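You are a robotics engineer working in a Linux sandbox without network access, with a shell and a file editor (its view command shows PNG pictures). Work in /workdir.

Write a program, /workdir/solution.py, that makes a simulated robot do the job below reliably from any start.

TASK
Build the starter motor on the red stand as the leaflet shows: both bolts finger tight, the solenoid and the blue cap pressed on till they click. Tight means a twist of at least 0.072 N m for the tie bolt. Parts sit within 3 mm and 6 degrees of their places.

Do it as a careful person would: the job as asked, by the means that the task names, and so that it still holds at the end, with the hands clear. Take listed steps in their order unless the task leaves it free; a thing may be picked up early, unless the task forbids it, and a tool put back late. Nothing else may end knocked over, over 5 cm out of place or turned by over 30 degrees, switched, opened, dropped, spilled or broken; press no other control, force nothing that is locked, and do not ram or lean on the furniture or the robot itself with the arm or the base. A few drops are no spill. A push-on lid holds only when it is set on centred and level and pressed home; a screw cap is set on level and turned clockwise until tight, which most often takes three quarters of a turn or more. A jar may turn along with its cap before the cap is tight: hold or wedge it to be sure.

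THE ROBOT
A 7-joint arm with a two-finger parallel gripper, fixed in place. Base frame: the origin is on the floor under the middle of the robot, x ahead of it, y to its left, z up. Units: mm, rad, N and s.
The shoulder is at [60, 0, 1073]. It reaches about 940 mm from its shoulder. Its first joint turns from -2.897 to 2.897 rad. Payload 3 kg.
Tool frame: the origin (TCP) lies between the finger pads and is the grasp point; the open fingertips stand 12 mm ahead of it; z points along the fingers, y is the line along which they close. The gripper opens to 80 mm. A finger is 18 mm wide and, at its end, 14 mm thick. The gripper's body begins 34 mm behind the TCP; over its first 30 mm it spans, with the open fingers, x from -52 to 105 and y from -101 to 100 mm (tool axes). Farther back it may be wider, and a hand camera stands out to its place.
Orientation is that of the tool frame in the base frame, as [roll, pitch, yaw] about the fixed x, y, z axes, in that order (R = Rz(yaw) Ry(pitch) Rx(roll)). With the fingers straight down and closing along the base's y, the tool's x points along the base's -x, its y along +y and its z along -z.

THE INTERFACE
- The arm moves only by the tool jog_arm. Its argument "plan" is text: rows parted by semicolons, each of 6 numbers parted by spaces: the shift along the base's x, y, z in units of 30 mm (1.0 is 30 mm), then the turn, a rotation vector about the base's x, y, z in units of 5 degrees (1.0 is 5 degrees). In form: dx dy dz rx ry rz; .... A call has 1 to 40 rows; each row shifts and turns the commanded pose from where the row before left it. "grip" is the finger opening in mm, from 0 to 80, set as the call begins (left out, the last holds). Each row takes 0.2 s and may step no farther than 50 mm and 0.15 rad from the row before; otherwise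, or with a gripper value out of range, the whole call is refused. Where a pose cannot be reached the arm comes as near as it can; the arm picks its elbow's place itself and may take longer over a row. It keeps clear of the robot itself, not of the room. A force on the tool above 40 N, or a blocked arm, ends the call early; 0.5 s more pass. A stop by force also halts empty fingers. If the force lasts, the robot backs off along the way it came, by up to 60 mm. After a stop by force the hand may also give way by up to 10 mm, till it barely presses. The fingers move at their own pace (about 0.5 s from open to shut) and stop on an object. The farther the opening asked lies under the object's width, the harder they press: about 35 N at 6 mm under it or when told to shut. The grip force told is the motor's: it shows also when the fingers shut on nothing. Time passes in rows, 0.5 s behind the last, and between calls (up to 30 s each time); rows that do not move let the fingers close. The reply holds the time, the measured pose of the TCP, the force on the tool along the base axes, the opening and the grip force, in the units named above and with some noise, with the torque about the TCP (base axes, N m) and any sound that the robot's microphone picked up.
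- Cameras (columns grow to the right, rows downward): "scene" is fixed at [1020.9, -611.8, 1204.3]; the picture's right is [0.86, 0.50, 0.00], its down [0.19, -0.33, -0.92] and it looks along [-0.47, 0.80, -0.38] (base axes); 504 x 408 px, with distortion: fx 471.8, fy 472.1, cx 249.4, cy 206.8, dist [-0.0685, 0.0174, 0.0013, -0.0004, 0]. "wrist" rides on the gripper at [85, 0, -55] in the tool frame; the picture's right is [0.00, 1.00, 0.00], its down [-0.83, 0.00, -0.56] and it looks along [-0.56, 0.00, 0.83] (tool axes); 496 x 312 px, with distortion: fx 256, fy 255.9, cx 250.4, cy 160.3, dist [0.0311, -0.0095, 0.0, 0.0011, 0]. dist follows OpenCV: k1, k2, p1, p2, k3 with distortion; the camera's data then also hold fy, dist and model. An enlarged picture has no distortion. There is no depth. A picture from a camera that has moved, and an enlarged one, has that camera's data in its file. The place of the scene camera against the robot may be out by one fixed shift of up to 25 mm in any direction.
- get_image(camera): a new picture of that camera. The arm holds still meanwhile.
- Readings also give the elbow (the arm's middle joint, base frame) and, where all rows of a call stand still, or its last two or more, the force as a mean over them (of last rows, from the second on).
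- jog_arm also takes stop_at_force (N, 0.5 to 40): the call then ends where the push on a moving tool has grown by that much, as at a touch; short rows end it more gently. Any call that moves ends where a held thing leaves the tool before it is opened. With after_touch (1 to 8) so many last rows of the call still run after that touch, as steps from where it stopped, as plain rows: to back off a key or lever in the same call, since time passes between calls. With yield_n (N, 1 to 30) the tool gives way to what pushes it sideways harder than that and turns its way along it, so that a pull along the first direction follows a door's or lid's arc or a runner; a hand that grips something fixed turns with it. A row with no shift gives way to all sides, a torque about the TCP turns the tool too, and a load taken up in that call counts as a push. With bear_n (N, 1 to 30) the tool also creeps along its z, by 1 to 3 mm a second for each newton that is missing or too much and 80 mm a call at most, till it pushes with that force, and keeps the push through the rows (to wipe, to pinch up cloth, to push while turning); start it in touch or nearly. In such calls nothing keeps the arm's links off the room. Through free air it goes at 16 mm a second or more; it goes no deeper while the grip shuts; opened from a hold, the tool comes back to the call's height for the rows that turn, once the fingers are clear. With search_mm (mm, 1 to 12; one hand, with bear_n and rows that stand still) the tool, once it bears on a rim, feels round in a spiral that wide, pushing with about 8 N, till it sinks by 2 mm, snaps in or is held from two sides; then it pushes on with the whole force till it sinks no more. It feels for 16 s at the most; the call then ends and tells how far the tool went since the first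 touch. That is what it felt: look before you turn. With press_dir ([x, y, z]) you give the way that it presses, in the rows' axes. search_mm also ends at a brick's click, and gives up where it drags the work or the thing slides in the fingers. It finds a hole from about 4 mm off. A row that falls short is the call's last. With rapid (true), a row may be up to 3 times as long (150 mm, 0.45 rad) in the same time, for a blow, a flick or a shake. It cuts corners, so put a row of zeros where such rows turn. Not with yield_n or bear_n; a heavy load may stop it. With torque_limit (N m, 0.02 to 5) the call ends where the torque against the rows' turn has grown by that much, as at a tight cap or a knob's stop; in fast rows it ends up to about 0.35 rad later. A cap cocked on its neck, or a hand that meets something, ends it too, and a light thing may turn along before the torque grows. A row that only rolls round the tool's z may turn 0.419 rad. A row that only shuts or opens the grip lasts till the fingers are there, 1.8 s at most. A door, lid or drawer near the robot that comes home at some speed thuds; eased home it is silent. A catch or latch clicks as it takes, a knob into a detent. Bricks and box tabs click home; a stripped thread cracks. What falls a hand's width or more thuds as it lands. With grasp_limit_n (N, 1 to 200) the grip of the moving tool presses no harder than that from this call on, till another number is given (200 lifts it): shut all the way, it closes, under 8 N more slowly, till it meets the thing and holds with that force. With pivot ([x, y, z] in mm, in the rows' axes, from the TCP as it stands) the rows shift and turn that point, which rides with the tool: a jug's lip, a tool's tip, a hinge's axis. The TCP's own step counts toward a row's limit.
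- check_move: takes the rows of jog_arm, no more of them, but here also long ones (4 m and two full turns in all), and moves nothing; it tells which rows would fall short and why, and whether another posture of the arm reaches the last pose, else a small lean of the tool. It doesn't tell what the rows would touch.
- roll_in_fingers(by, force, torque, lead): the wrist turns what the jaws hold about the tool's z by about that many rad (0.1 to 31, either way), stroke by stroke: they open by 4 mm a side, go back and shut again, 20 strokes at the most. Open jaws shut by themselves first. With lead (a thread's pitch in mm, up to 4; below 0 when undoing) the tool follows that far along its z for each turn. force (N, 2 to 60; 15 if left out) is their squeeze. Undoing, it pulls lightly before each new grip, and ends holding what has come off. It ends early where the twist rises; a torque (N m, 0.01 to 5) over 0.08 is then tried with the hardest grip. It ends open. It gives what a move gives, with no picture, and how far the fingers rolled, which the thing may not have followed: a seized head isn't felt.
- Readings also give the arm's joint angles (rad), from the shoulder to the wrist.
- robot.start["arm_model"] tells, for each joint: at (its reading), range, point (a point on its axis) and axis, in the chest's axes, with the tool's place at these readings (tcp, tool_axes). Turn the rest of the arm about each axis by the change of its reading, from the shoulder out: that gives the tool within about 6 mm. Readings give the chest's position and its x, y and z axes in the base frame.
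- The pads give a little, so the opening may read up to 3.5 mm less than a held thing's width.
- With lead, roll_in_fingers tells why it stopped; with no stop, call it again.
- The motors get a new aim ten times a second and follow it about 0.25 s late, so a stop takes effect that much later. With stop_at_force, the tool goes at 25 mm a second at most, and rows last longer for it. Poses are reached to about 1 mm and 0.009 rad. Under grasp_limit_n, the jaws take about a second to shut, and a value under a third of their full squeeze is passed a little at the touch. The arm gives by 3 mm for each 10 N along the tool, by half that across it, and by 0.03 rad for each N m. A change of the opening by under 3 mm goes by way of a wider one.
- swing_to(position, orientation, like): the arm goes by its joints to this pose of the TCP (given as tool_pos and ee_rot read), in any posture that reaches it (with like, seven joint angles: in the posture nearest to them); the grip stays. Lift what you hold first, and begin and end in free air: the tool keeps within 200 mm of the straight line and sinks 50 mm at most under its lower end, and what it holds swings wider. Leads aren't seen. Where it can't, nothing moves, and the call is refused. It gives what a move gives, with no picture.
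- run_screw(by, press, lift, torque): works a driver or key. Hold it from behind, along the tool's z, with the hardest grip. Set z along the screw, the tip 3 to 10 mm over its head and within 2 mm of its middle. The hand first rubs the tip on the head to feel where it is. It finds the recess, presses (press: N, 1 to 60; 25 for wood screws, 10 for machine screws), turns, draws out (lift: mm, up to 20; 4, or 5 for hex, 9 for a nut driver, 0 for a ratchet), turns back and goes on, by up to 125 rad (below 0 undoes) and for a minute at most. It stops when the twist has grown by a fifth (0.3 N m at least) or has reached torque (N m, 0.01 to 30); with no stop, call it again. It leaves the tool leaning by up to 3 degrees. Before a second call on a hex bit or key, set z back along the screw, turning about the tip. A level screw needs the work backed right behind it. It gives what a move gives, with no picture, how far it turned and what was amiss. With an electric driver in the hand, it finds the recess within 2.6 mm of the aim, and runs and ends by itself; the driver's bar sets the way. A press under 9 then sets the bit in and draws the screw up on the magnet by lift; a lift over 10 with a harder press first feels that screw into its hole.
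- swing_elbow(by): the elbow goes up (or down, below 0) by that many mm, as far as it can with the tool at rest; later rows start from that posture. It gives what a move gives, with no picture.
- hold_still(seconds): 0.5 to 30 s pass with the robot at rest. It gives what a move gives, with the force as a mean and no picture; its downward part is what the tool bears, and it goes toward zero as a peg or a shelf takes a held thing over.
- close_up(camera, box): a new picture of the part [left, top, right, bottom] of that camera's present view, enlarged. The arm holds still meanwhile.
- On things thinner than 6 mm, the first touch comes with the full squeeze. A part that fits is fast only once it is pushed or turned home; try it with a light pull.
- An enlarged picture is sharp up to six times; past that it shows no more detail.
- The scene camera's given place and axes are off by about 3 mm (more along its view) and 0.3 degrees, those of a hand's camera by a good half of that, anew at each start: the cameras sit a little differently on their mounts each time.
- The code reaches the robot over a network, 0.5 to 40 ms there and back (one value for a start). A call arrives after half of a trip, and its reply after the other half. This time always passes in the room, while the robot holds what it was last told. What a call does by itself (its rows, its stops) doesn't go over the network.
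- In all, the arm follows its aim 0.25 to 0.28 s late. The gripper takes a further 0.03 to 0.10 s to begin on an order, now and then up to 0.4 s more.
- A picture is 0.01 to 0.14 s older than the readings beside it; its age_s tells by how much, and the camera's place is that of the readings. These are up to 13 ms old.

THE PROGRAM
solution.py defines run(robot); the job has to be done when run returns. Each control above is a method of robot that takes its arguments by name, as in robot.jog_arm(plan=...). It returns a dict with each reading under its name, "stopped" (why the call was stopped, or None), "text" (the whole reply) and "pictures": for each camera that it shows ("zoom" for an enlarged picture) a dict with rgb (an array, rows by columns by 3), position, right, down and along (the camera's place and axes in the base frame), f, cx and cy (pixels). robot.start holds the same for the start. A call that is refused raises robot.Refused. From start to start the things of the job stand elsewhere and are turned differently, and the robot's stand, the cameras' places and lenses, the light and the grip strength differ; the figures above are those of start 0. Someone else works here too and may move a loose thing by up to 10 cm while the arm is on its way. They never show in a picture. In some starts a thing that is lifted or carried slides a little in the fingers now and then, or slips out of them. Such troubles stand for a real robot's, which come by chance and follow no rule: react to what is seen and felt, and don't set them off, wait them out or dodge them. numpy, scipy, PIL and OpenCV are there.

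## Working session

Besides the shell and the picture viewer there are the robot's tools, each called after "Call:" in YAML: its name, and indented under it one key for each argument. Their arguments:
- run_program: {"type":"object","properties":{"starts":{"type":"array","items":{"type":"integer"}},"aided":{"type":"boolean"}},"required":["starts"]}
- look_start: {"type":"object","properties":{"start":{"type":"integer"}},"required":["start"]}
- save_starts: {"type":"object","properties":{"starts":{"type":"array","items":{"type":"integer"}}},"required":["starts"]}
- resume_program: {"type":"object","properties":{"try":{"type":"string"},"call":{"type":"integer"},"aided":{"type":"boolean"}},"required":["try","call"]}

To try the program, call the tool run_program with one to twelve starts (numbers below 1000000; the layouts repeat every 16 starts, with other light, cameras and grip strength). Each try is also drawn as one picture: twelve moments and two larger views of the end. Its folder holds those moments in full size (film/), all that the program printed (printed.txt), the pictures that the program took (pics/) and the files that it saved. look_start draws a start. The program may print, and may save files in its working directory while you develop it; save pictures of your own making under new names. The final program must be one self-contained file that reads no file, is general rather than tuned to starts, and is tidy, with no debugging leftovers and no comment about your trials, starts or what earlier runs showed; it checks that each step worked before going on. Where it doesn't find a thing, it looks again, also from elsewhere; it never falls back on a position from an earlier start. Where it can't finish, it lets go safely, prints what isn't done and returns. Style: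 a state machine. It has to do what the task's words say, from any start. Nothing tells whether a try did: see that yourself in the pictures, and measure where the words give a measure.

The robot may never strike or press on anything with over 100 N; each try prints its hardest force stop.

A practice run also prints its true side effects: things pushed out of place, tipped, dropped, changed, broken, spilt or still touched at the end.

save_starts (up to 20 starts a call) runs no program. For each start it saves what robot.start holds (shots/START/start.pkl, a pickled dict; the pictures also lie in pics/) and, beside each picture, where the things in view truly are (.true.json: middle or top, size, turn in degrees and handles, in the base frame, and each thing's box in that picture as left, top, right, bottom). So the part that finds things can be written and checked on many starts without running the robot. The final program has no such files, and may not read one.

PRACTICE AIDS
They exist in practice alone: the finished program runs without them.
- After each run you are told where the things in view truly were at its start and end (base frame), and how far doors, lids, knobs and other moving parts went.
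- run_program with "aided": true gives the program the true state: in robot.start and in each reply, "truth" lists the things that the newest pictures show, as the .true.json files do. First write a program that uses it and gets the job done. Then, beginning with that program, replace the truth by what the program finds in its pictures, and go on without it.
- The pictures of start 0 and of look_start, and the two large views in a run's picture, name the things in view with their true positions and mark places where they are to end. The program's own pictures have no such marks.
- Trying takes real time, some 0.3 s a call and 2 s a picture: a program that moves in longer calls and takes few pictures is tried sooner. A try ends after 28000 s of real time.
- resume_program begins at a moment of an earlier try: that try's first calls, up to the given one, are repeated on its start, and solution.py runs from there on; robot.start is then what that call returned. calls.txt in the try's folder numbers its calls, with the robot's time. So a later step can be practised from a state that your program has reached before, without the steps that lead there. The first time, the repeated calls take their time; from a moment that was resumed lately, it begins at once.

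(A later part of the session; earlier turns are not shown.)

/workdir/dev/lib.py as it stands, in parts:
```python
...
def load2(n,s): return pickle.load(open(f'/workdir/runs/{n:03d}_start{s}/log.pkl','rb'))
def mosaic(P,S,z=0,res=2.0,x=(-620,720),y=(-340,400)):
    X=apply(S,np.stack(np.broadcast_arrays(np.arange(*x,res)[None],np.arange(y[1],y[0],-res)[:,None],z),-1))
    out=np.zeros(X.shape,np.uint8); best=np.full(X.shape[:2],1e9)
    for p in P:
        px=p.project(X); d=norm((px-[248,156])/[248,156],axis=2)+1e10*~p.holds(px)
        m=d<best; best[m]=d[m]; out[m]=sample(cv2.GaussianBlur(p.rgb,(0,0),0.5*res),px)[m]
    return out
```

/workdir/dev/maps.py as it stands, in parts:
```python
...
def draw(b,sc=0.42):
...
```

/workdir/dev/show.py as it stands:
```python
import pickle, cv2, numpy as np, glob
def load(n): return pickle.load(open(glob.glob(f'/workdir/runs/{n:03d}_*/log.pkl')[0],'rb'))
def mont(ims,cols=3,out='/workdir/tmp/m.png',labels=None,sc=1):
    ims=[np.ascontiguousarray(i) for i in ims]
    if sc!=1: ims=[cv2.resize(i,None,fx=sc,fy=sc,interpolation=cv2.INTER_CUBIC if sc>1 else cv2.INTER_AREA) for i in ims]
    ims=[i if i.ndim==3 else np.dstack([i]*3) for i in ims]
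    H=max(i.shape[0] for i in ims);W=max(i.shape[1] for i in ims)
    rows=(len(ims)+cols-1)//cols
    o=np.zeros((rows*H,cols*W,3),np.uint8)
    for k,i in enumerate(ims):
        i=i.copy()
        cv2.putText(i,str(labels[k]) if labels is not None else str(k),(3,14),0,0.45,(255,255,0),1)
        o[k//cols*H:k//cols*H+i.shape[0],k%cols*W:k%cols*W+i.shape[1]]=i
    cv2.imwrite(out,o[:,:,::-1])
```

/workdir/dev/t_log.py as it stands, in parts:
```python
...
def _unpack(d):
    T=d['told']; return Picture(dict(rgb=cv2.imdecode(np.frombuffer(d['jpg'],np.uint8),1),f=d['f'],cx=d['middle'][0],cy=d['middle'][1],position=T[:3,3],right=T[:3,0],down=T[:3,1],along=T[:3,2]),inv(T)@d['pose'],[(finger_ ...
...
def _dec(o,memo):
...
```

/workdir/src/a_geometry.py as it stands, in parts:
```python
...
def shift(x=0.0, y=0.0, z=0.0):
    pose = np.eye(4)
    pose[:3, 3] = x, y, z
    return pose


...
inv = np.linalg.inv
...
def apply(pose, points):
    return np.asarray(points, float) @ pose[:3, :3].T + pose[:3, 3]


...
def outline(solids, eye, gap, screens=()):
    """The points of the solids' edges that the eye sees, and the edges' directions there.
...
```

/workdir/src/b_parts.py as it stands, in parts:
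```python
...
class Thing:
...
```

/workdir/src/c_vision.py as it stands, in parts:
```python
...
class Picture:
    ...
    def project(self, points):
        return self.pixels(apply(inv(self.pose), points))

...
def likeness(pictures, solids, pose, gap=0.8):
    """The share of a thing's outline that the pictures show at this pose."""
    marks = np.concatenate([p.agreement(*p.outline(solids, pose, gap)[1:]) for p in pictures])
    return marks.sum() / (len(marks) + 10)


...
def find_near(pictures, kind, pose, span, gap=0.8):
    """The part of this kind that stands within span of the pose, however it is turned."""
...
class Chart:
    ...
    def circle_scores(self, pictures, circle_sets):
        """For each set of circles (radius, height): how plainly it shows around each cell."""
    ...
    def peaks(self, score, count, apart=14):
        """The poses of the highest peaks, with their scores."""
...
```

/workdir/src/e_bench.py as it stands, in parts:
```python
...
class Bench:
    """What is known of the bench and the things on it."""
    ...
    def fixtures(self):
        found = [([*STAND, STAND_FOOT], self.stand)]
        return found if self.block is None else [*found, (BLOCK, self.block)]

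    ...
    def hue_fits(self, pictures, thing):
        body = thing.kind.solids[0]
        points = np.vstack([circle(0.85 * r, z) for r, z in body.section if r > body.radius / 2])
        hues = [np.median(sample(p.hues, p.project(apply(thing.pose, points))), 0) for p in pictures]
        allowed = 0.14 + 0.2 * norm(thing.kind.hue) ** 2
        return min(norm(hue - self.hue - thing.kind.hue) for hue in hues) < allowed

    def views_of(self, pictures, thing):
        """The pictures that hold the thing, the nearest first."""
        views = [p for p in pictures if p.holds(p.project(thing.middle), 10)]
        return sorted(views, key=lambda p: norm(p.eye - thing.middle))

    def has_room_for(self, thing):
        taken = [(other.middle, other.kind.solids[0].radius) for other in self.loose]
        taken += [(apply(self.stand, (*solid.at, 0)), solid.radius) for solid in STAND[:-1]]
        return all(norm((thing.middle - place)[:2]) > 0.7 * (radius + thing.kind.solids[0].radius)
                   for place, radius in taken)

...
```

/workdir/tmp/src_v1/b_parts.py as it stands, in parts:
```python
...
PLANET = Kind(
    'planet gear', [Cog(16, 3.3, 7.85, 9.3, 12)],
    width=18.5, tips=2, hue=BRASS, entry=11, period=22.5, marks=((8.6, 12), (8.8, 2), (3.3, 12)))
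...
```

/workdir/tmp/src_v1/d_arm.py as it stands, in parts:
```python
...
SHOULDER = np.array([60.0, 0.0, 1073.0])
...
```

```bash
cd /workdir/dev; cat t_log.py build.sh s.sh l.sh v.py resume.py sub.py; cat sv.py snap.py maps.py
```

```text
# ======== development tail: logging, snapshots, resuming
import pickle as _pk, time as _t, traceback as _tb, base64 as _b64, zlib as _z, re as _re
RESUME = None
STOP_AT = None
def _six(T): return ' '.join(f'{v:.2f}' for v in np.r_[T[:3,3],np.degrees(Rotation.from_matrix(T[:3,:3]).as_euler('xyz'))])
class _Log:
    n=0; pic=0; state=''; job=None; f=None; snaps={}; pics=[]; truth=None
def _say(*a):
    print(*a,file=_Log.f,flush=True)
class _Proxy:
    def __init__(s,r): s._r=r; s.start=r.start; s.Refused=r.Refused
    def __getattr__(s,name):
        fn=getattr(s._r,name)
        def call(**k):
            _Log.n+=1
            r=fn(**k)
            if r.get('truth'): _Log.truth=r['truth']
            if 'tool_pos' in r and name not in('get_image',) and (_Log.state not in('survey','calibrate','find_stand','scan') or r['stopped']):
                kk={a:b for a,b in k.items() if a!='plan'}
                extra=[l for l in r['text'].split('\n') if not _re.match(r'(time_s|tool_pos|ee_rot|ft_force|wrist_torque|gripper_width|grip_force|joint angles|joints allow|mean force|elbow|chest|$)',l)]
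                _say(f"    #{_Log.n} {name} {k.get('plan','').count(';')+1} {kk} t={r['time_s']} p={r['tool_pos']} F={r['ft_force']} w={r['gripper_width']} g={r['grip_force']}",' | '.join(extra).replace('the force on the tool changed by as much as was asked; the commanded pose now lies on the row\'s line, as far along as the tool got','TOUCH').replace('the commanded pose is now the measured one','RESET')[:600])
            return r
        return call
_like=likeness
def likeness(pictures,solids,pose,gap=0.8):
    v=_like(pictures,solids,pose,gap); j=_Log.job
    if _Log.state not in('survey','find_stand') and gap<1.4:
        for p in pictures:
            if not hasattr(p,'num'):
                p.num=len(_Log.pics); _Log.pics.append(dict(jpg=cv2.imencode('.png',p.rgb)[1],f=p.f,middle=p.middle,pose=p.pose,told=p.told,hand=p.screens[0][1] if p.screens else None,w=getattr(p,'w',80),state=_Log.state,n=_Log.n,fits=[]))
            _Log.pics[p.num]['fits'].append((next((k.name for k in KINDS if k.solids is solids),'stand'),pose))
        _say(f'  see {[p.num for p in pictures]} {v:.2f} stand[{_six(inv(j.bench.stand)@pose)}]', f'grip[{_six(inv(j.arm.pose)@pose@j.errand.grip)}]' if j.held is not None else '')
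    return v
_shoot=HandCamera.shoot
def _sh(s,*a,**k):
    p=_shoot(s,*a,**k); p.w=s.arm.opening; return p
HandCamera.shoot=_sh
def _pack(p): return dict(jpg=cv2.imencode('.jpg',p.rgb,[1,90])[1].tobytes(),f=p.f,middle=p.middle,pose=p.pose,told=p.told,hand=p.screens[0][1])
def _unpack(d):
    T=d['told']; return Picture(dict(rgb=cv2.imdecode(np.frombuffer(d['jpg'],np.uint8),1),f=d['f'],cx=d['middle'][0],cy=d['middle'][1],position=T[:3,3],right=T[:3,0],down=T[:3,1],along=T[:3,2]),inv(T)@d['pose'],[(finger_boxes(80),d['hand'])])
_fs=Bench.find_strays; _Log.scans=[]
def _fs2(s,p,e,k):
    _Log.scans.append((_Log.n,_pack(p),[o.picture for o in _Log.job.outlooks].index(e),k.name)); return _fs(s,p,e,k)
Bench.find_strays=_fs2
_note=Arm.note
def _nt(s,reply,*a,**k):
    aim=s.aim; r=_note(s,reply,*a,**k)
    if aim is not None: _Log.errs.append((_Log.n,_Log.state,bool(r),aim,s.pose,s.aim,reply.get('elbow'),reply.get('joint angles')))
    return r
Arm.note=_nt; _Log.errs=[]
_again=Job.again
def _ag(s,state,why,most):
    _say('  AGAIN',why); return _again(s,state,why,most)
Job.again=_ag
def _enc(o):
    if isinstance(o,Kind): return ('K',o.name)
    if isinstance(o,Thing): return ('T',id(o),{k:_enc(v) for k,v in vars(o).items()})
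    if isinstance(o,Errand): return ('G',{k:_enc(v) for k,v in vars(o).items()})
    if isinstance(o,Band): return ('B',dict(vars(o)))
    if isinstance(o,Prism): return ('P',o.corners,o.foot,o.top)
    if isinstance(o,list): return [_enc(x) for x in o]
    return o.copy() if isinstance(o,np.ndarray) else o
def _dec(o,memo):
    if isinstance(o,list): return [_dec(x,memo) for x in o]
    if isinstance(o,tuple) and isinstance(o[0],str):
        if o[0]=='K': return next(k for k in KINDS if k.name==o[1])
        if o[0]=='T': return memo.setdefault(o[1],Thing(**{k:_dec(v,memo) for k,v in o[2].items()}))
        if o[0]=='G': return Errand(**{k:_dec(v,memo) for k,v in o[1].items()})
        if o[0]=='B': return Band(**o[1])
        if o[0]=='P': return Prism(*o[1:])
    return o
def _snap(j):
    b=j.bench
    return dict(state=_Log.state,steps=len(j.steps),aim=j.arm.aim,mount=j.camera.mount,stand=b.stand,
        bench={k:_enc(v) for k,v in vars(b).items() if k not in('chart','stand','clutter')},clutter=_z.compress(b.clutter.tobytes()),job={k:_enc(getattr(j,k)) for k in('errand','held')})
def _wrap(name):
    fn=getattr(Job,name)
    def state(s):
        _Log.state=name
        if s.bench and name!='scan': _Log.snaps[_Log.n]=_snap(s)
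        _say(f'{name.upper()} {s.step.kind.name if s.steps else ""} call={_Log.n} cpu={_t.process_time():.0f} real={_t.time()-_Log.t0:.0f}')
        if STOP_AT and STOP_AT==(name,len(s.steps)): return None
        e=s.errand
        if name=='approach': _say(f'  {e.part.kind.name} cost {e.cost:.1f} tilt {180-lean_of(e.grip):.0f} lean {180-lean_of(e.part.pose@e.grip):.0f} open {e.opening} skew {lean_of(e.skew):.0f},{e.skew[1,3]:.0f} {"" if e.final else "PARK"}')
        r=fn(s)
        if name=='scan' and s.strays: _say('  strays',[(round(t.score,2),apply(inv(s.bench.stand),t.middle).round().astype(int).tolist(),round(lean_of(t.pose))) for t in s.strays[:4]])
        if name=='survey': _say('  found',len(s.bench.loose),[(t.kind.name[:9],round(t.score,2)) for t in s.bench.loose if 0<t.score<0.5])
        return r
    setattr(Job,name,state)
_names=list(vars(Job)); 
for _n in _names[_names.index('find_stand'):_names.index('give_up')]:
    if getattr(Job,_n).__code__.co_argcount==1 and _n not in('holds','clicked'): _wrap(_n)
def run(robot):
    _Log.f=open('log.txt','w'); _Log.t0=_t.time()
    try:
        if RESUME: _Log.n=RESUME[0]
        j=_Log.job=Job(_Proxy(robot)); first='find_stand'
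        if RESUME:
            d=_pk.loads(_z.decompress(_b64.b64decode(RESUME[1]))); memo={}
            j.steps=j.steps[-d['steps']:]; j.arm.aim=d['aim']; j.arm.samples=6; j.camera.mount=d['mount']; j.bench=Bench(d['stand']); first=RESUME[2] or d['state']
            j.bench.clutter=np.frombuffer(_z.decompress(d['clutter']),np.uint8).reshape(j.bench.clutter.shape).copy()
            j.outlooks=[Outlook(h,t,_unpack(p)) for h,t,p in d['outlooks']]
            for k,v in d['bench'].items(): setattr(j.bench,k,_dec(v,memo))
            for k,v in d['job'].items(): setattr(j,k,_dec(v,memo))
        j.run(getattr(j,first))
    except Exception:
        print(_tb.format_exc()[-900:]); _say(_tb.format_exc())
    _say(f'END left={len(_Log.job.steps)} call={_Log.n} cpu={_t.process_time():.0f} real={_t.time()-_Log.t0:.0f}')
    _pk.dump(dict(snaps=_Log.snaps,pics=_Log.pics,errs=_Log.errs,outlooks=[(o.hand,o.target,_pack(o.picture)) for o in _Log.job.outlooks],scans=_Log.scans),open('log.pkl','wb'))
#!/bin/bash
# build.sh [tail file]: joins the sources (and a development tail) into solution.py
cd /workdir; cat src/[a-z]_*.py $@ > solution.py; python3 -m py_compile solution.py
#!/bin/bash
# s.sh RUN: the troubles of each start
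for d in /workdir/runs/$(printf %03d $1)_start*; do echo "== $(basename $d)"; python3 - $d/log.txt <<'P'
import sys,re
st='';out=[]
for l in open(sys.argv[1]):
    l=l.rstrip()
    if re.match('[A-Z_]+ ',l) and 'call=' in l: st=re.sub(r' cpu.*','',l).replace('call=','@')
    t=None
    if 'AGAIN' in l and 'bolt does not go in' not in l and 'come tight' not in l: t=l.strip()[6:]
    elif re.search('leant|left the tool|thud|crack|search_mm|RESET|blocked|fell short',l): t=re.sub(r'jog_arm|\{[^}]*\}| t=\S+| g=\S+|F=\[.*?\]','',l).strip().replace('the tool went since the first touch','went').replace('it sank and bears again, or is held from two sides','SANK')[:170]
    elif l.startswith('END') or 'Error' in l: t=l
    if t:
        if out and out[-1][1]==t: out[-1][2]+=1
        else: out.append([st,t,1])
for s,t,n in out: print(' ',s if not t.startswith('END') else '',':',t,f'x{n}' if n>1 else '')
P
done
#!/bin/bash
grep -E 'see|LOCATE|TIGHTEN|roll_in|stopped|AGAIN|cost|heard|Error|END|leant' /workdir/runs/$(printf %03d $1)_start$2/log.txt | sed -e 's/jog_arm//; s/stopped in row//; s/ g=[0-9.]*//; s/ t=[0-9.]*//; s/the tool went since the first touch/went/; s/it sank and bears again, or is held from two sides/SANK/; s/{[^}]*search[^}]*}/SEARCH/;s/{.stop_at_force.: \([0-9]*\)}/F\1/' | cut -c1-${3:-170}
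"""v.py RUN START pic numbers... [-r raw] : pictures with fitted outlines"""
from lib import *
def pics(run,start):
    D=load2(run,start); out=[]
    for d in D['pics']:
        T=d['told']; p=Picture(dict(rgb=cv2.imdecode(d['jpg'],1),f=d['f'],cx=d['middle'][0],cy=d['middle'][1],position=T[:3,3],right=T[:3,0],down=T[:3,1],along=T[:3,2]),inv(T)@d['pose'],[(finger_boxes(d['w']),d['hand'])] if d['hand'] is not None else [])
        p.d=d; out.append(p)
    return D,out
KN={k.name:k for k in KINDS}
def sol(n): return KN[n].solids if n in KN else STAND
if __name__=='__main__':
    a=sys.argv[1:]; raw='-r' in a; big='-b' in a; a=[int(x) for x in a if x not in('-r','-b')]
    D,P=pics(a[0],a[1]); sel=a[2:]
    ims=[overlay(P[i],[] if raw else [(sol(n),T) for n,T in P[i].d['fits'][-1:]],2 if big else 1,gap=1.2) for i in sel]
    mont(ims,min(len(ims),2 if big else 3 if len(ims)<10 else 4),labels=[f"{i} {P[i].d['state']}" for i in sel])
"""resume.py RUN START CALL [state] [stopstate stepsleft]: builds solution.py that goes on from that snapshot"""
import sys,pickle,zlib,base64,subprocess,glob
run,start,call=map(int,sys.argv[1:4]); st=sys.argv[4] if len(sys.argv)>4 and sys.argv[4]!='-' else None
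D=pickle.load(open(glob.glob(f'/workdir/runs/{run:03d}_start{start}*/log.pkl')[0],'rb')); d=D['snaps'][call]; d['outlooks']=D['outlooks']
subprocess.run('/workdir/dev/build.sh dev/t_log.py',shell=True)
s=open('/workdir/solution.py').read()
s=s.replace('RESUME = None',f'RESUME = ({call},{base64.b64encode(zlib.compress(pickle.dumps(d)))!r},{st!r})')
if len(sys.argv)>5: s=s.replace('STOP_AT = None',f'STOP_AT = ({sys.argv[5]!r},{sys.argv[6]})')
open('/workdir/solution.py','w').write(s); print(d['state'],d['steps'])
def sub(f,a,b,n=1):
    f='/workdir/'+f; s=open(f).read(); assert s.count(a)>=1,(f,a); open(f,'w').write(s.replace(a,b) if n==0 else s.replace(a,b,n))
from p1 import *
from t2 import filepics
def survey_pics(run,start):
    D=load2(run,start); cs=list(D['snaps']); c0=next(c for c in cs if D['snaps'][c]['state']=='survey'); s=D['snaps'][c0]
    c1=next((c for c in cs if c>c0),None)
    calls=open(f'../runs/{run:03d}_start{start}/calls.txt').read().split('\n')
    P=[Picture(d,s['mount']) for n,d in filepics(run,start,0,10000,None)[7:60]]
    return [p for p in P if p.eye[2]>1180],s
if __name__=='__main__':
    ims=[]
    for l in (0,6,2):
        P,s=survey_pics(*RUNS[l]); print(len(P))
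        ims+=[mosaic(P,s['stand'],res=1.7,x=(-620,660),y=(60,420)),mosaic(P,s['stand'],z=170,res=1.7,x=(-620,660),y=(60,420))]
    mont(ims,2)
from lib import *
exec(open('t_log.py').read().split("def _enc")[1].join(["def _enc",""]).split("def _snap")[0])
def bench_at(D,n):
    d=[s for c,s in D['snaps'].items() if c<=n][-1]; memo={}
    b=Bench(d['stand'])
    for k,v in d['bench'].items(): setattr(b,k,_dec(v,memo))
    return b,_dec(d['job']['part'],memo),_dec(d['job']['grasp'],memo)
if __name__=='__main__':
  for s in (32,34,39,43):
    D=load2(24,s)
    for n,st,stop,aim,pose,*_ in D['errs']:
        if st=='take' and stop:
            b,part,g=bench_at(D,n-1)
            pts=np.vstack([arm_points(pose),apply(pose,finger_points(g.opening))]); res=[]
            for name,solids,T in [('stand',[*STAND,STAND_FOOT],b.stand),('block',BLOCK,b.block),('clutter',b.clutter,b.chart.frame)]+[(t.kind.name,t.kind.solids,t.pose) for t in b.loose if t is not part]:
                d=np.min([so.distance(apply(inv(T),pts)) for so in solids],0); i=d.argmin(); res.append((round(d[i],1),name,apply(inv(pose),pts[i]).round(),apply(inv(T),pts[i]).round()))
            print(s,n,'tilt',round(180-lean_of(pose)),*[f'{a} {b_} {c} {d_};' for a,b_,c,d_ in sorted(res,key=lambda r:r[0])[:3] if a<25])
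from snap import *
RUNS={0:(24,32),1:(23,17),2:(24,34),3:(24,35),4:(23,4),5:(24,37),6:(24,38),7:(24,39),8:(24,40),9:(23,25),10:(24,42),11:(24,43),12:(24,44),13:(24,45)}
KN={k.name:k for k in KINDS}
def first_bench(l):
    S,B,L,C=pickle.load(open('/workdir/dev/benches.pkl','rb'))[l]; b=Bench(S); b.block=B; b.clutter=C; b.loose=[Thing(KN[n],T) for n,T in L]; return b
def draw(b,sc=0.42):
    X=np.stack(np.broadcast_arrays(np.arange(-520,660,1/sc)[None],np.arange(339,-260,-1/sc)[:,None],0),-1)
    h=-b.relief().gap(apply(b.stand,X),0)
    im=cv2.applyColorMap(np.clip(h*1.3,0,255).astype(np.uint8),cv2.COLORMAP_TURBO)[...,::-1].copy()
    for t in b.loose:
        p=apply(inv(b.stand),t.pose[:3,3]); 
        if t.kind not in(BOLT,ARMATURE): cv2.putText(im,t.kind.name.split()[-1][:4] if t.kind not in (RING,BRUSHES) else t.kind.name[:4],(int((p[0]+520)*sc)+5,int((339-p[1])*sc)),0,0.35,(255,255,255),1)
    im[-1]=255; im[:,-1]=255
    return im
if __name__=='__main__':
    B={l:first_bench(l) for l in RUNS}
    mont([draw(b) for b in B.values()],3,labels=[f'{l} sh={apply(inv(b.stand),SHOULDER)[:2].round()} n={len(b.loose)}' for l,b in B.items()])
```

```bash
cd /workdir; dev/build.sh dev/t_log.py && echo ok; cat dev/lib.py | head -80; nproc
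```

```text
ok
import glob,sys,time
from show import *
for f in sorted(glob.glob('/workdir/src/[a-y]_*.py')): exec(compile(open(f).read(),f,'exec'))
np.set_printoptions(suppress=True,linewidth=200,precision=2)
def overlay(p,things,sc=2,flip=True,gap=0.8):
    im=cv2.resize(p.rgb,None,fx=sc,fy=sc,interpolation=cv2.INTER_CUBIC)
    for solids,pose in things:
        for u,v in p.outline(solids,pose,gap)[1]:
            x,y=int(round((u+.5)*sc-.5)),int(round((v+.5)*sc-.5)); im[y,x]=(0,255,0)
    return im[::-1,::-1] if flip else im
def six(T): return np.r_[T[:3,3],np.degrees(Rotation.from_matrix(T[:3,:3]).as_rotvec())]
def refine_shape(P,solids,poses,reach=0.6,skip=(),tie=True):
    """returns new solids with each lathe vertex refitted"""
    if not isinstance(poses,list): poses=[poses]*len(P)
    O=[p.outline(solids,T,0.5) for p,T in zip(P,poses)]
    M=[]
    for p,T,(pts,px,n) in zip(P,poses,O):
        if len(pts)<5: continue
        sc=p.scale_at(apply(T,pts)).mean(); re=max(reach*sc,1.2)
        off,w=p.nearest_edges(px,n,re); w=w/(1+(off/(0.7*re))**2)**2
        J=np.stack([((p.project(apply(T,pts+e*0.01))-px)*n).sum(1)/0.01 for e in np.eye(3)],1)
        M.append(np.c_[pts,J,off,w,p.agreement(px,n)])
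    M=np.vstack(M); out=[]; info=[]
    for si,s in enumerate(solids):
        if si in skip: out.append(s); continue
        if isinstance(s,Prism):
            txt=''
            for nn,o in zip(s.normals,s.offsets):
                m=(abs(M[:,:2]@nn-o)<1e-3)&(abs(s.distance(M[:,:3]))<1e-3)&(abs(M[:,2]-s.top)<1e-3)
                A=np.c_[M[m,3:5]@nn,M[m,5]];w=M[m,7]
                d=np.linalg.solve(A.T@(A*w[:,None])+np.eye(2)*20,A.T@(w*M[m,6])); txt+=f' n{nn} {o+d[0]:.2f} z{s.top+d[1]:.2f} ({M[m,8].mean() if m.any() else 0:.1f})'
            info.append(txt); out.append(s); continue
        rel=M[:,:2]-s.at; r=norm(rel,axis=1); Jr=(M[:,3:5]*rel).sum(1)/np.maximum(r,1e-6)
        n=len(s.section); A=np.eye(2*n+2)*30; b=np.zeros(2*n+2); q=[]
        for i,(ri,zi) in enumerate(s.section):
            j=(i+1)%n; rj,zj=s.section[j]
            m=(abs(r-ri)<1e-3)&(abs(M[:,2]-zi)<1e-3); q.append((M[m,8].mean() if m.any() else 0,m.sum()))
            if ri==rj: m|=(abs(r-ri)<1e-3)&(M[:,2]>min(zi,zj)+1e-3)&(M[:,2]<max(zi,zj)-1e-3)
            B=np.zeros((m.sum(),2*n+2)); B[:,2*i]=Jr[m]; B[:,2*i+1]=M[m,5]
            if s.at.any(): B[:,-2:]=M[m,3:5]
            A+=B.T@(B*M[m,7:8]); b+=B.T@(M[m,7]*M[m,6])
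            for k in (0,1):
                if s.section[i,k]==s.section[j,k]:
                    v=np.zeros(2*n+2); v[2*i+k]=1; v[2*j+k]=-1; A+=1e10*np.outer(v,v)
        d=np.linalg.solve(A,b); sec=np.round(s.section+d[:-2].reshape(-1,2)+1e-4,2); sec[s.section[:,0]==0,0]=0
        for i in range(n):
            for k in (0,1):
                if s.section[i,k]==s.section[i-1,k]: sec[i,k]=sec[i-1,k]
        out.append(Lathe(*sec,at=np.round(s.at+d[-2:],2)))
        info.append(' '.join(f'({a:g},{b_:g})'+(f'[{qq[0]:.1f}]' if qq[1] else '') for (a,b_),qq in zip(sec,q))+f' at {out[-1].at}')
    return out,info
def section_map(P,T,rmax,z0,z1,at=(0,0),res=0.1,solids=None):
    r=np.arange(0,rmax,res); z=np.arange(z1,z0,-res); acc=0
    for p in P:
        for a in np.radians(np.arange(0,360,6)):
            X=np.stack(np.broadcast_arrays(at[0]+r*np.cos(a),at[1]+r*np.sin(a),z[:,None]),-1)
            px=p.project(apply(T,X)); t=p.project(apply(T,X+0.1*np.array([-np.sin(a),np.cos(a),0])))-px
            t/=norm(t,axis=2)[...,None]; e=sample(p.edge_field,px)
            acc=acc-(e[...,0]*(t[...,0]**2-t[...,1]**2)+e[...,1]*2*t[...,0]*t[...,1])
    return (np.clip(acc/acc.max(),0,1)**2*255).astype(np.uint8)
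def load2(n,s): return pickle.load(open(f'/workdir/runs/{n:03d}_start{s}/log.pkl','rb'))
def mosaic(P,S,z=0,res=2.0,x=(-620,720),y=(-340,400)):
    X=apply(S,np.stack(np.broadcast_arrays(np.arange(*x,res)[None],np.arange(y[1],y[0],-res)[:,None],z),-1))
    out=np.zeros(X.shape,np.uint8); best=np.full(X.shape[:2],1e9)
    for p in P:
        px=p.project(X); d=norm((px-[248,156])/[248,156],axis=2)+1e10*~p.holds(px)
        m=d<best; best[m]=d[m]; out[m]=sample(cv2.GaussianBlur(p.rgb,(0,0),0.5*res),px)[m]
    return out
2
```

Call:
run_program:
  starts: [34,14,15]

```text
start 34: the program ran to its end; ended at 1251 s after 443 calls; force stops 0; side effects: none; picture: runs/026_start34/film.png
truly, at the start (base frame, mm): pinion drive middle [318.0, 823.0, 770.0], turned 123.0 degrees; planet carrier middle [321.0, 536.0, 772.0], turned -86.0 degrees; planet gear middle [183.0, 550.0, 746.0], turned -83.0 degrees; planet gear middle [421.0, 622.0, 746.0], turned 137.0 degrees; ring gear middle [745.0, 205.0, 762.0], turned -45.0 degrees; bearing disc middle [559.0, 244.0, 746.0], turned -137.0 degrees; rewound armature middle [300.0, 752.0, 822.0], turned -45.0 degrees; field yoke middle [501.0, 653.0, 774.0], turned 109.0 degrees; brush ring middle [722.0, 481.0, 748.0], turned -54.0 degrees; rear bracket middle [594.0, 328.0, 754.0], turned -133.0 degrees; solenoid core middle [562.0, 558.0, 768.0], turned -165.0 degrees; return spring middle [339.0, 654.0, 802.0], turned -41.0 degrees; tie bolt middle [340.0, 714.0, 818.0], turned -45.0 degrees; tie bolt middle [374.0, 680.0, 818.0], turned -45.0 degrees; solenoid can middle [686.0, 270.0, 781.0], turned -129.0 degrees; dust cap middle [641.0, 493.0, 747.0], turned 20.0 degrees
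truly, at the end (base frame, mm): ring gear middle [456.0, 505.0, 835.0], turned 15.0 degrees; rewound armature middle [456.0, 505.0, 893.0], turned -75.0 degrees; field yoke middle [456.0, 505.0, 886.0], turned -175.0 degrees; rear bracket middle [456.0, 505.0, 935.0], turned -45.0 degrees; solenoid core middle [562.0, 558.0, 768.0], turned -165.0 degrees; return spring middle [339.0, 654.0, 802.0], turned -41.0 degrees; tie bolt middle [430.0, 479.0, 875.0], turned -98.0 degrees; tie bolt middle [482.0, 532.0, 875.0], turned 153.0 degrees; solenoid can middle [686.0, 270.0, 781.0], turned -129.0 degrees; dust cap middle [641.0, 493.0, 747.0], turned 20.0 degrees; leaflet middle [725.0, 715.0, 873.0], turned -43.0 degrees
Not done: the bolt does not go in tie bolt

start 14: the program ran to its end; ended at 442 s after 291 calls; force stops 0; side effects: none; picture: runs/026_start14/film.png
truly, at the start (base frame, mm): pinion drive middle [503.0, 213.0, 770.0], turned -41.0 degrees; planet carrier middle [514.0, 117.0, 772.0], turned -121.0 degrees; planet gear middle [564.0, 207.0, 746.0], turned 60.0 degrees; planet gear middle [536.0, 278.0, 746.0], turned 28.0 degrees; planet gear middle [771.0, 383.0, 746.0], turned 48.0 degrees; ring gear middle [467.0, -317.0, 762.0], turned 143.0 degrees; bearing disc middle [427.0, -223.0, 746.0], turned -119.0 degrees; rewound armature middle [694.0, 370.0, 822.0], turned -90.0 degrees; field yoke middle [681.0, -175.0, 774.0], turned 47.0 degrees; brush ring middle [769.0, 53.0, 748.0], turned -48.0 degrees; rear bracket middle [525.0, -158.0, 754.0], turned -165.0 degrees; solenoid core middle [468.0, -10.0, 768.0], turned 11.0 degrees; return spring middle [647.0, 290.0, 802.0], turned -111.0 degrees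; tie bolt middle [695.0, 315.0, 818.0], turned -90.0 degrees; tie bolt middle [695.0, 267.0, 818.0], turned -90.0 degrees; solenoid can middle [775.0, -145.0, 781.0], turned 10.0 degrees
truly, at the end (base frame, mm): pinion drive middle [630.0, 85.0, 800.0], turned 46.0 degrees; planet carrier middle [630.0, 86.0, 816.0], turned -91.0 degrees; planet gear middle [644.0, 86.0, 844.0], turned -2.0 degrees; planet gear middle [623.0, 99.0, 844.0], turned -30.0 degrees; planet gear middle [771.0, 383.0, 746.0], turned 48.0 degrees; ring gear middle [467.0, -317.0, 762.0], turned 143.0 degrees; bearing disc middle [427.0, -223.0, 746.0], turned -119.0 degrees; rewound armature middle [694.0, 370.0, 822.0], turned -90.0 degrees; field yoke middle [681.0, -175.0, 774.0], turned 47.0 degrees; brush ring middle [769.0, 53.0, 748.0], turned -48.0 degrees; rear bracket middle [525.0, -158.0, 754.0], turned -165.0 degrees; solenoid core middle [468.0, -10.0, 768.0], turned 11.0 degrees; return spring middle [647.0, 290.0, 802.0], turned -111.0 degrees; tie bolt middle [695.0, 315.0, 818.0], turned -90.0 degrees; tie bolt middle [695.0, 267.0, 818.0], turned -90.0 degrees; solenoid can middle [775.0, -145.0, 781.0], turned 10.0 degrees
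Not done: the hand cannot get at the part planet gear

start 15: the program ran to its end; ended at 1924 s after 680 calls; force stops 0; side effects: none; picture: runs/026_start15/film.png
truly, at the start (base frame, mm): pinion drive middle [825.0, 156.0, 770.0], turned -158.0 degrees; planet carrier middle [558.0, 32.0, 772.0], turned -12.0 degrees; planet gear middle [568.0, 165.0, 746.0], turned -144.0 degrees; planet gear middle [790.0, 56.0, 746.0], turned -83.0 degrees; planet gear middle [797.0, 96.0, 746.0], turned 174.0 degrees; ring gear middle [523.0, -158.0, 762.0], turned 119.0 degrees; bearing disc middle [766.0, -188.0, 746.0], turned 168.0 degrees; rewound armature middle [744.0, 320.0, 822.0], turned -90.0 degrees; field yoke middle [663.0, 131.0, 774.0], turned -152.0 degrees; brush ring middle [801.0, -15.0, 748.0], turned -169.0 degrees; rear bracket middle [674.0, -204.0, 754.0], turned 166.0 degrees; solenoid core middle [798.0, -328.0, 768.0], turned 89.0 degrees; return spring middle [715.0, 252.0, 802.0], turned -76.0 degrees; tie bolt middle [746.0, 264.0, 818.0], turned -90.0 degrees; tie bolt middle [746.0, 216.0, 818.0], turned -90.0 degrees; solenoid can middle [638.0, -393.0, 781.0], turned 98.0 degrees
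truly, at the end (base frame, mm): ring gear middle [679.0, 35.0, 834.0], turned -180.0 degrees; solenoid can middle [638.0, -393.0, 781.0], turned 98.0 degrees; leaflet middle [979.0, 20.0, 873.0], turned -90.0 degrees
Not done: the hand cannot get at the part return spring
```

```bash
cd /workdir; dev/s.sh 26; dev/l.sh 26 34 | tail -60
```

```text
== 026_start14
  SURVEY pinion drive @20 : parts are missing 
  CHOOSE pinion drive @143 : the part was tried too often x4
  CHOOSE planet gear @231 : parts are missing 
   : END left=13 call=291 cpu=80 real=375 
== 026_start15
  CHOOSE pinion drive @77 : the part was tried too often x3
  INSPECT planet gear @137 : the part does not sit right 
  CHOOSE planet gear @161 : the part was tried too often 
  APPROACH planet gear @164 : the part was not where it had been seen 
  LOSE planet gear @170 : the part was lost 
  CHOOSE planet gear @199 : the part was tried too often x13
  INSERT return spring @567 : #570  4  p=[680.3, -18.0, 860.8]  w=10.3 went: [0.1, 1.5, 0.1] 
  INSERT return spring @567 : the part would not go in 
  INSERT return spring @572 : #577  4  p=[681.0, -19.6, 853.7]  w=10.2 went: [2.9, 7.2, -9.2] | stopped in row 4: SANK; RESET 
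  LOSE return spring @583 : the part was lost 
   : END left=3 call=680 cpu=195 real=1666 
== 026_start34
  CHOOSE pinion drive @74 : the part was tried too often 
  INSERT pinion drive @88 : #91  4  p=[455.6, 504.2, 837.6]  w=22.7 went: [0.0, 1.2, -1.2] | stopped in row 4: SANK; RESET 
  CHOOSE planet carrier @97 : the part was tried too often x6
  CARRY bearing disc @208 : #209  34  p=[464.4, 312.5, 769.5]  w=0.1 stopped in row 9: the held thing left the tool; RESET 
  LOSE bearing disc @209 : the part was lost 
  CHOOSE bearing disc @217 : the part was tried too often x3
  LOSE field yoke @263 : the part was lost 
  CHOOSE field yoke @269 : the part was tried too often x5
   : END left=5 call=443 cpu=150 real=1139 
  AGAIN the part was tried too often
LOCATE tie bolt call=326 cpu=120 real=650
  see [69] 0.50 stand[-180.43 66.39 5.00 0.00 0.00 -0.01] 
  see [69] 0.60 stand[-183.11 66.39 5.00 -0.06 1.10 -0.44] 
  tie bolt cost 3.9 tilt 0 lean 1 open 24.0 skew 0,0 
  see [70] 0.62 stand[-183.11 66.02 4.99 -0.17 1.13 -0.57] 
  see [71] 0.55 stand[0.98 36.29 207.27 -0.13 -0.04 35.65] grip[0.16 0.57 0.66 0.08 0.01 -6.01]
    #345  20 F8 p=[481.8, 530.8, 958.5] F=[1.2, 0.0, 0.6] w=9.6  20: TOUCH
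  see [72, 73] 0.63 stand[-0.11 36.64 67.37 0.00 -0.00 84.89] 
    #358 roll_in_fingers 1 {'by': 25.132741228718345, 'force': 20, 'torque': 0.08, 'lead': 1.0} p=[482.4, 531.4, 954.8] F=[0.8, 0.0, -0.7] w=16.4 fingers rolled: 20.944 |
  see [74] 0.66 stand[-0.44 36.87 64.13 0.00 -0.00 84.67] 
  see [74] 0.58 stand[-1.01 36.87 64.88 -0.00 -0.00 132.64] 
  see [74] 0.52 stand[-0.75 36.89 66.03 -0.00 -0.00 142.36] 
  see [74] 0.51 stand[-0.85 36.90 66.87 -0.00 -0.00 142.31] 
  AGAIN the bolt does not go in
    #365 roll_in_fingers 1 {'by': 13.707545820235639, 'force': 20, 'torque': 0.08, 'lead': 1.0} p=[482.2, 531.6, 953.3] F=[0.1, 0.7, -1.4] w=17.4 fingers rolled: 13.701 |
  see [75] 0.63 stand[-0.25 36.88 61.83 0.00 -0.00 137.19] 
  see [75] 0.61 stand[-0.76 36.25 62.85 0.00 -0.00 134.71] 
  see [75] 0.54 stand[-0.71 36.23 63.93 0.00 -0.00 134.70] 
  AGAIN the bolt does not go in
  AGAIN the part was tried too often
LOCATE tie bolt call=367 cpu=131 real=818
  see [76] 0.53 stand[-228.28 66.25 5.00 0.00 -0.00 57.22] 
  see [76] 0.68 stand[-230.77 66.12 5.01 0.90 0.66 57.23] 
  tie bolt cost 3.6 tilt 0 lean 1 open 24.0 skew 0,0 
  see [77] 0.59 stand[-231.17 63.62 5.02 0.56 1.58 57.89] 
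  see [78] 0.61 stand[-1.17 -36.62 205.81 0.08 0.18 18.23] grip[-0.31 0.74 0.73 0.02 -0.12 11.93]
    #383  20 F8 p=[429.9, 478.9, 957.8] F=[-0.5, -0.6, 0.6] w=9.2  20: TOUCH
  see [79, 80] 0.62 stand[0.17 -37.00 67.86 -0.00 0.00 38.00] 
    #393 roll_in_fingers 1 {'by': 25.132741228718345, 'force': 20, 'torque': 0.08, 'lead': 1.0} p=[430.2, 479.4, 955.9] F=[0.0, 0.4, 0.3] w=17.4 fingers rolled: 21.118 | 
  see [81] 0.59 stand[-0.63 -36.98 64.54 -0.00 0.00 95.20] 
  see [81] 0.53 stand[-0.72 -37.00 65.45 -0.00 0.00 80.72] 
  see [81] 0.53 stand[-0.63 -36.97 66.35 -0.00 0.00 87.64] 
  see [81] 0.47 stand[-0.68 -37.01 67.44 -0.00 0.00 83.15] 
  AGAIN the bolt does not go in
    #400 roll_in_fingers 1 {'by': 16.276004151522542, 'force': 20, 'torque': 0.08, 'lead': 1.0} p=[430.2, 479.6, 953.2] F=[-0.4, 0.2, -0.6] w=17.4 fingers rolled: 16.266 
  see [82] 0.59 stand[0.10 -37.14 61.91 -0.00 0.00 129.99] 
  see [82] 0.62 stand[0.20 -37.11 62.85 0.00 0.00 120.34] 
  see [82] 0.63 stand[0.11 -37.54 63.66 -0.00 0.00 122.67] 
  see [82] 0.46 stand[0.18 -37.21 64.86 0.00 0.00 120.38] 
  AGAIN the bolt does not go in
    #406 roll_in_fingers 1 {'by': 10.721775162971019, 'force': 20, 'torque': 0.08, 'lead': 1.0} p=[429.8, 479.4, 954.3] F=[0.4, 0.1, -0.2] w=16.1 fingers rolled: 0.663 | 
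  see [83] 0.60 stand[0.60 -38.15 63.47 -0.00 0.00 137.69] 
  AGAIN the bolt does not go in
    #413 roll_in_fingers 1 {'by': 9.543169298695243, 'force': 20, 'torque': 0.08, 'lead': 1.0} p=[429.2, 478.3, 954.3] F=[0.0, -0.1, -0.5] w=16.0 fingers rolled: 0.035 | 
  see [84] 0.64 stand[0.60 -39.02 63.42 0.00 0.00 -164.86] 
  AGAIN the bolt does not go in
    #420 roll_in_fingers 1 {'by': 9.219249611520805, 'force': 20, 'torque': 0.08, 'lead': 1.0} p=[428.3, 477.2, 954.1] F=[-0.1, -0.3, -0.8] w=16.1 fingers rolled: 0.035 |
  see [85] 0.64 stand[0.50 -39.64 63.36 0.00 0.00 -107.62] 
  AGAIN the bolt does not go in
    #427 roll_in_fingers 1 {'by': 8.88225025593639, 'force': 20, 'torque': 0.08, 'lead': 1.0} p=[428.1, 476.9, 954.0] F=[-0.5, 0.3, -0.7] w=16.1 fingers rolled: 0.035 | s
  see [86] 0.65 stand[0.44 -39.55 63.25 0.00 -0.00 -50.27] 
  AGAIN the bolt does not go in
    #434 roll_in_fingers 1 {'by': 8.173045301120482, 'force': 20, 'torque': 0.08, 'lead': 1.0} p=[427.9, 477.1, 953.9] F=[0.3, 0.5, 0.0] w=16.1 fingers rolled: 0.035 | st
  see [87] 0.64 stand[0.22 -39.11 63.18 0.00 -0.00 -50.63] 
  AGAIN the bolt does not go in
    #441 roll_in_fingers 1 {'by': 7.731012581318425, 'force': 20, 'torque': 0.08, 'lead': 1.0} p=[428.1, 477.5, 954.1] F=[0.1, -0.1, -0.8] w=16.1 fingers rolled: 0.035 | 
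  see [88] 0.64 stand[0.17 -39.43 63.17 -0.00 -0.00 6.70] 
  AGAIN the bolt does not go in
END left=5 call=443 cpu=150 real=1139
```

```bash
cd /workdir; grep -E 'cost|found|END' runs/026_start34/log.txt runs/026_start14/log.txt runs/026_start15/log.txt | cut -d: -f2- 
```

```text
  found 17 [('pinion dr', np.float64(0.39))]
  pinion drive cost 34.2 tilt 25 lean 25 open 38.0 skew 6,0 
  planet carrier cost 3.0 tilt 0 lean 0 open 56.0 skew 0,0 
  planet gear cost 4.8 tilt 0 lean 0 open 32.5 skew 0,0 
  planet gear cost 20.0 tilt 5 lean 5 open 32.5 skew 0,0 
  planet gear cost 30.5 tilt 30 lean 30 open 32.5 skew 0,0 
  ring gear cost 3.5 tilt 0 lean 0 open 74.0 skew 0,0 
  bearing disc cost 9.9 tilt 0 lean 0 open 36.0 skew 0,0 
  bearing disc cost 9.9 tilt 0 lean 0 open 36.0 skew 0,0 
  armature cost 4.5 tilt 0 lean 1 open 38.0 skew 0,0 
  field yoke cost 21.1 tilt 20 lean 20 open 74.0 skew 0,0 
  brush ring cost 10.0 tilt 10 lean 10 open 61.0 skew 0,0 
  rear bracket cost 4.0 tilt 0 lean 0 open 36.0 skew 0,0 
  tie bolt cost 3.9 tilt 0 lean 1 open 24.0 skew 0,0 
  tie bolt cost 3.6 tilt 0 lean 1 open 24.0 skew 0,0 
END left=5 call=443 cpu=150 real=1139
  found 16 []
  found 16 []
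  pinion drive cost 6.7 tilt 0 lean 0 open 38.0 skew 0,0 
  planet carrier cost 2.8 tilt 0 lean 0 open 56.0 skew 0,0 
  planet gear cost 6.2 tilt 0 lean 0 open 32.5 skew 0,0 
  planet gear cost 7.5 tilt 10 lean 10 open 32.5 skew 0,0 
  found 13 []
END left=13 call=291 cpu=80 real=375
  found 17 [('planet ge', np.float64(0.47))]
  pinion drive cost 6.7 tilt 0 lean 0 open 38.0 skew 0,0 
  planet carrier cost 2.8 tilt 0 lean 0 open 56.0 skew 0,0 
  planet gear cost 6.2 tilt 0 lean 0 open 32.5 skew 0,0 
  planet gear cost 7.2 tilt 0 lean 0 open 32.5 skew 0,0 
  planet gear cost 11.7 tilt 10 lean 10 open 24.5 skew 0,0 
  planet gear cost 14.8 tilt 15 lean 15 open 32.5 skew 0,0 
  planet gear cost 28.2 tilt 5 lean 5 open 32.5 skew 0,0 
  brush ring cost 12.0 tilt 0 lean 0 open 61.0 skew 0,0 PARK
  ring gear cost 2.2 tilt 0 lean 0 open 74.0 skew 0,0 
  bearing disc cost 9.9 tilt 0 lean 0 open 36.0 skew 0,0 
  armature cost 3.6 tilt 0 lean 1 open 38.0 skew 0,0 
  field yoke cost 9.2 tilt 20 lean 20 open 74.0 skew 0,0 
  brush ring cost 5.2 tilt 0 lean 0 open 61.0 skew 0,0 
  rear bracket cost 4.2 tilt 0 lean 0 open 36.0 skew 0,0 
  tie bolt cost 3.8 tilt 0 lean 1 open 24.0 skew 0,0 
  tie bolt cost 3.8 tilt 0 lean 1 open 24.0 skew 0,0 
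  solenoid core cost 12.4 tilt 40 lean 40 open 36.0 skew 0,0 
  return spring cost 13.5 tilt 40 lean 40 open 26.0 skew 0,0 
END left=3 call=680 cpu=195 real=1666
```

```bash
cd /workdir/dev; sed -i "s/    _say('  AGAIN',why); return/    if 'too often' not in why: _say('  AGAIN',why)\n    return/" t_log.py; cat > snap.py <<'E'
from lib import *
import zlib as _z
_src=open('t_log.py').read()
exec("def _enc"+_src.split("def _enc")[1].split("def _snap")[0])
exec("def _unpack"+_src.split("def _unpack")[1].split("_fs=")[0])
def bench_at(D,n):
    d=[s for c,s in D['snaps'].items() if c<=n][-1]; memo={}
    b=Bench(d['stand'])
    b.clutter=np.frombuffer(_z.decompress(d['clutter']),np.uint8).reshape(b.clutter.shape).copy()
    for k,v in d['bench'].items(): setattr(b,k,_dec(v,memo))
    return b,_dec(d['job']['errand'],memo),_dec(d['job']['held'],memo)
def outlook_pics(D): return [_unpack(p) for h,t,p in D['outlooks']]
E
cat > mo.py <<'E'
"""mo.py RUN START [call]: mosaic of the survey and the relief"""
from maps import *
run,start=map(int,sys.argv[1:3]); D=load2(run,start)
n=int(sys.argv[3]) if len(sys.argv)>3 else next(c for c,s in D['snaps'].items() if s['state'] in('choose','locate'))
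b,e,h=bench_at(D,n); P=outlook_pics(D)
m=mosaic(P,b.stand,res=1.25,x=(-600,700),y=(-280,340)); d=draw(b,0.8)
out=np.zeros((m.shape[0]+d.shape[0],m.shape[1],3),np.uint8); out[:m.shape[0]]=m; out[m.shape[0]:,64:64+d.shape[1]]=d
cv2.imwrite('/workdir/tmp/m.png',out[...,::-1]); print('shoulder',apply(inv(b.stand),SHOULDER))
E
python3 mo.py 26 14
```

```text
shoulder [  85.25 -570.9   332.49]
```

View /workdir/tmp/m.png

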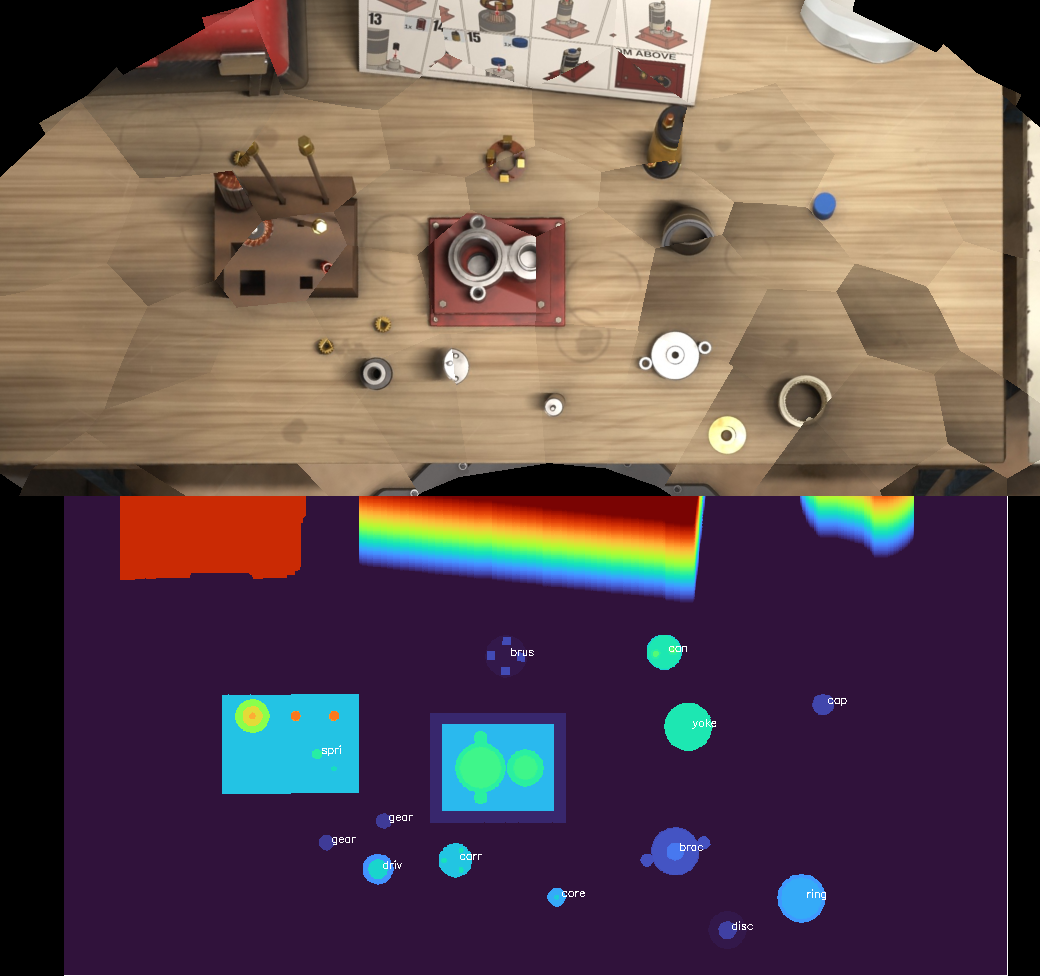

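```bash
cd /workdir/dev; cat > q.py <<'E'
from maps import *
D=load2(26,14); b,e,h=bench_at(D,143); P=outlook_pics(D)
for p in P: p.screens+=b.fixtures()
g=Thing(PLANET,shift(771,383,b.height))
sc,=b.chart.circle_scores(P,[PLANET.marks])
for v,T in b.chart.peaks(sc,12): print(round(v,2),T[:3,3], b.has_room_for(Thing(PLANET,T)))
V=b.views_of(P,g); print(len(V), b.hue_fits(V[:3],g))
t=find_near(V[:3],PLANET,g.pose,4,1.5); print(t.score,t.pose[:3,3])
ims=[]
for p in V[:8]:
    c=p.project(g.middle).astype(int); im=cv2.getRectSubPix(p.rgb,(80,80),tuple(map(float,c))); ims.append(cv2.resize(im,None,fx=3,fy=3,interpolation=cv2.INTER_CUBIC)); print(likeness([p],PLANET.solids,t.pose,1.5),len(p.outline(PLANET.solids,t.pose,1.5)[0]))
mont(ims,4)
b,e,h=bench_at(D,291)
print([(t.kind.name,t.pose[:3,3],t.score) for t in b.loose if t.kind is PLANET])
E
python3 q.py
```

```text
0.6 [ 536.03 -194.42  740.51] True
0.57 [ 516.98 -121.44  740.51] True
0.54 [563.76 206.6  740.51] False
0.53 [535.71 277.58 740.51] False
0.52 [ 427.05 -224.5   740.51] False
0.46 [570.91 -12.4  740.51] True
0.43 [570.81 141.6  740.51] True
0.42 [ 527.01 -159.43  740.51] False
0.37 [789.87  53.75 740.51] False
0.36 [750.86  55.72 740.51] False
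0.34 [771.88  34.74 740.51] False
0.34 [602.84  87.62 740.51] False
3 True
0.33709456727593184 [770.92 382.71 740.51]
0.5271449758682781 90
0.44172224640158647 82
-0.04739107059704091 82
[('planet gear', array([771.41, 383.27, 740.51]), np.float64(0.5598213892036569))]
```

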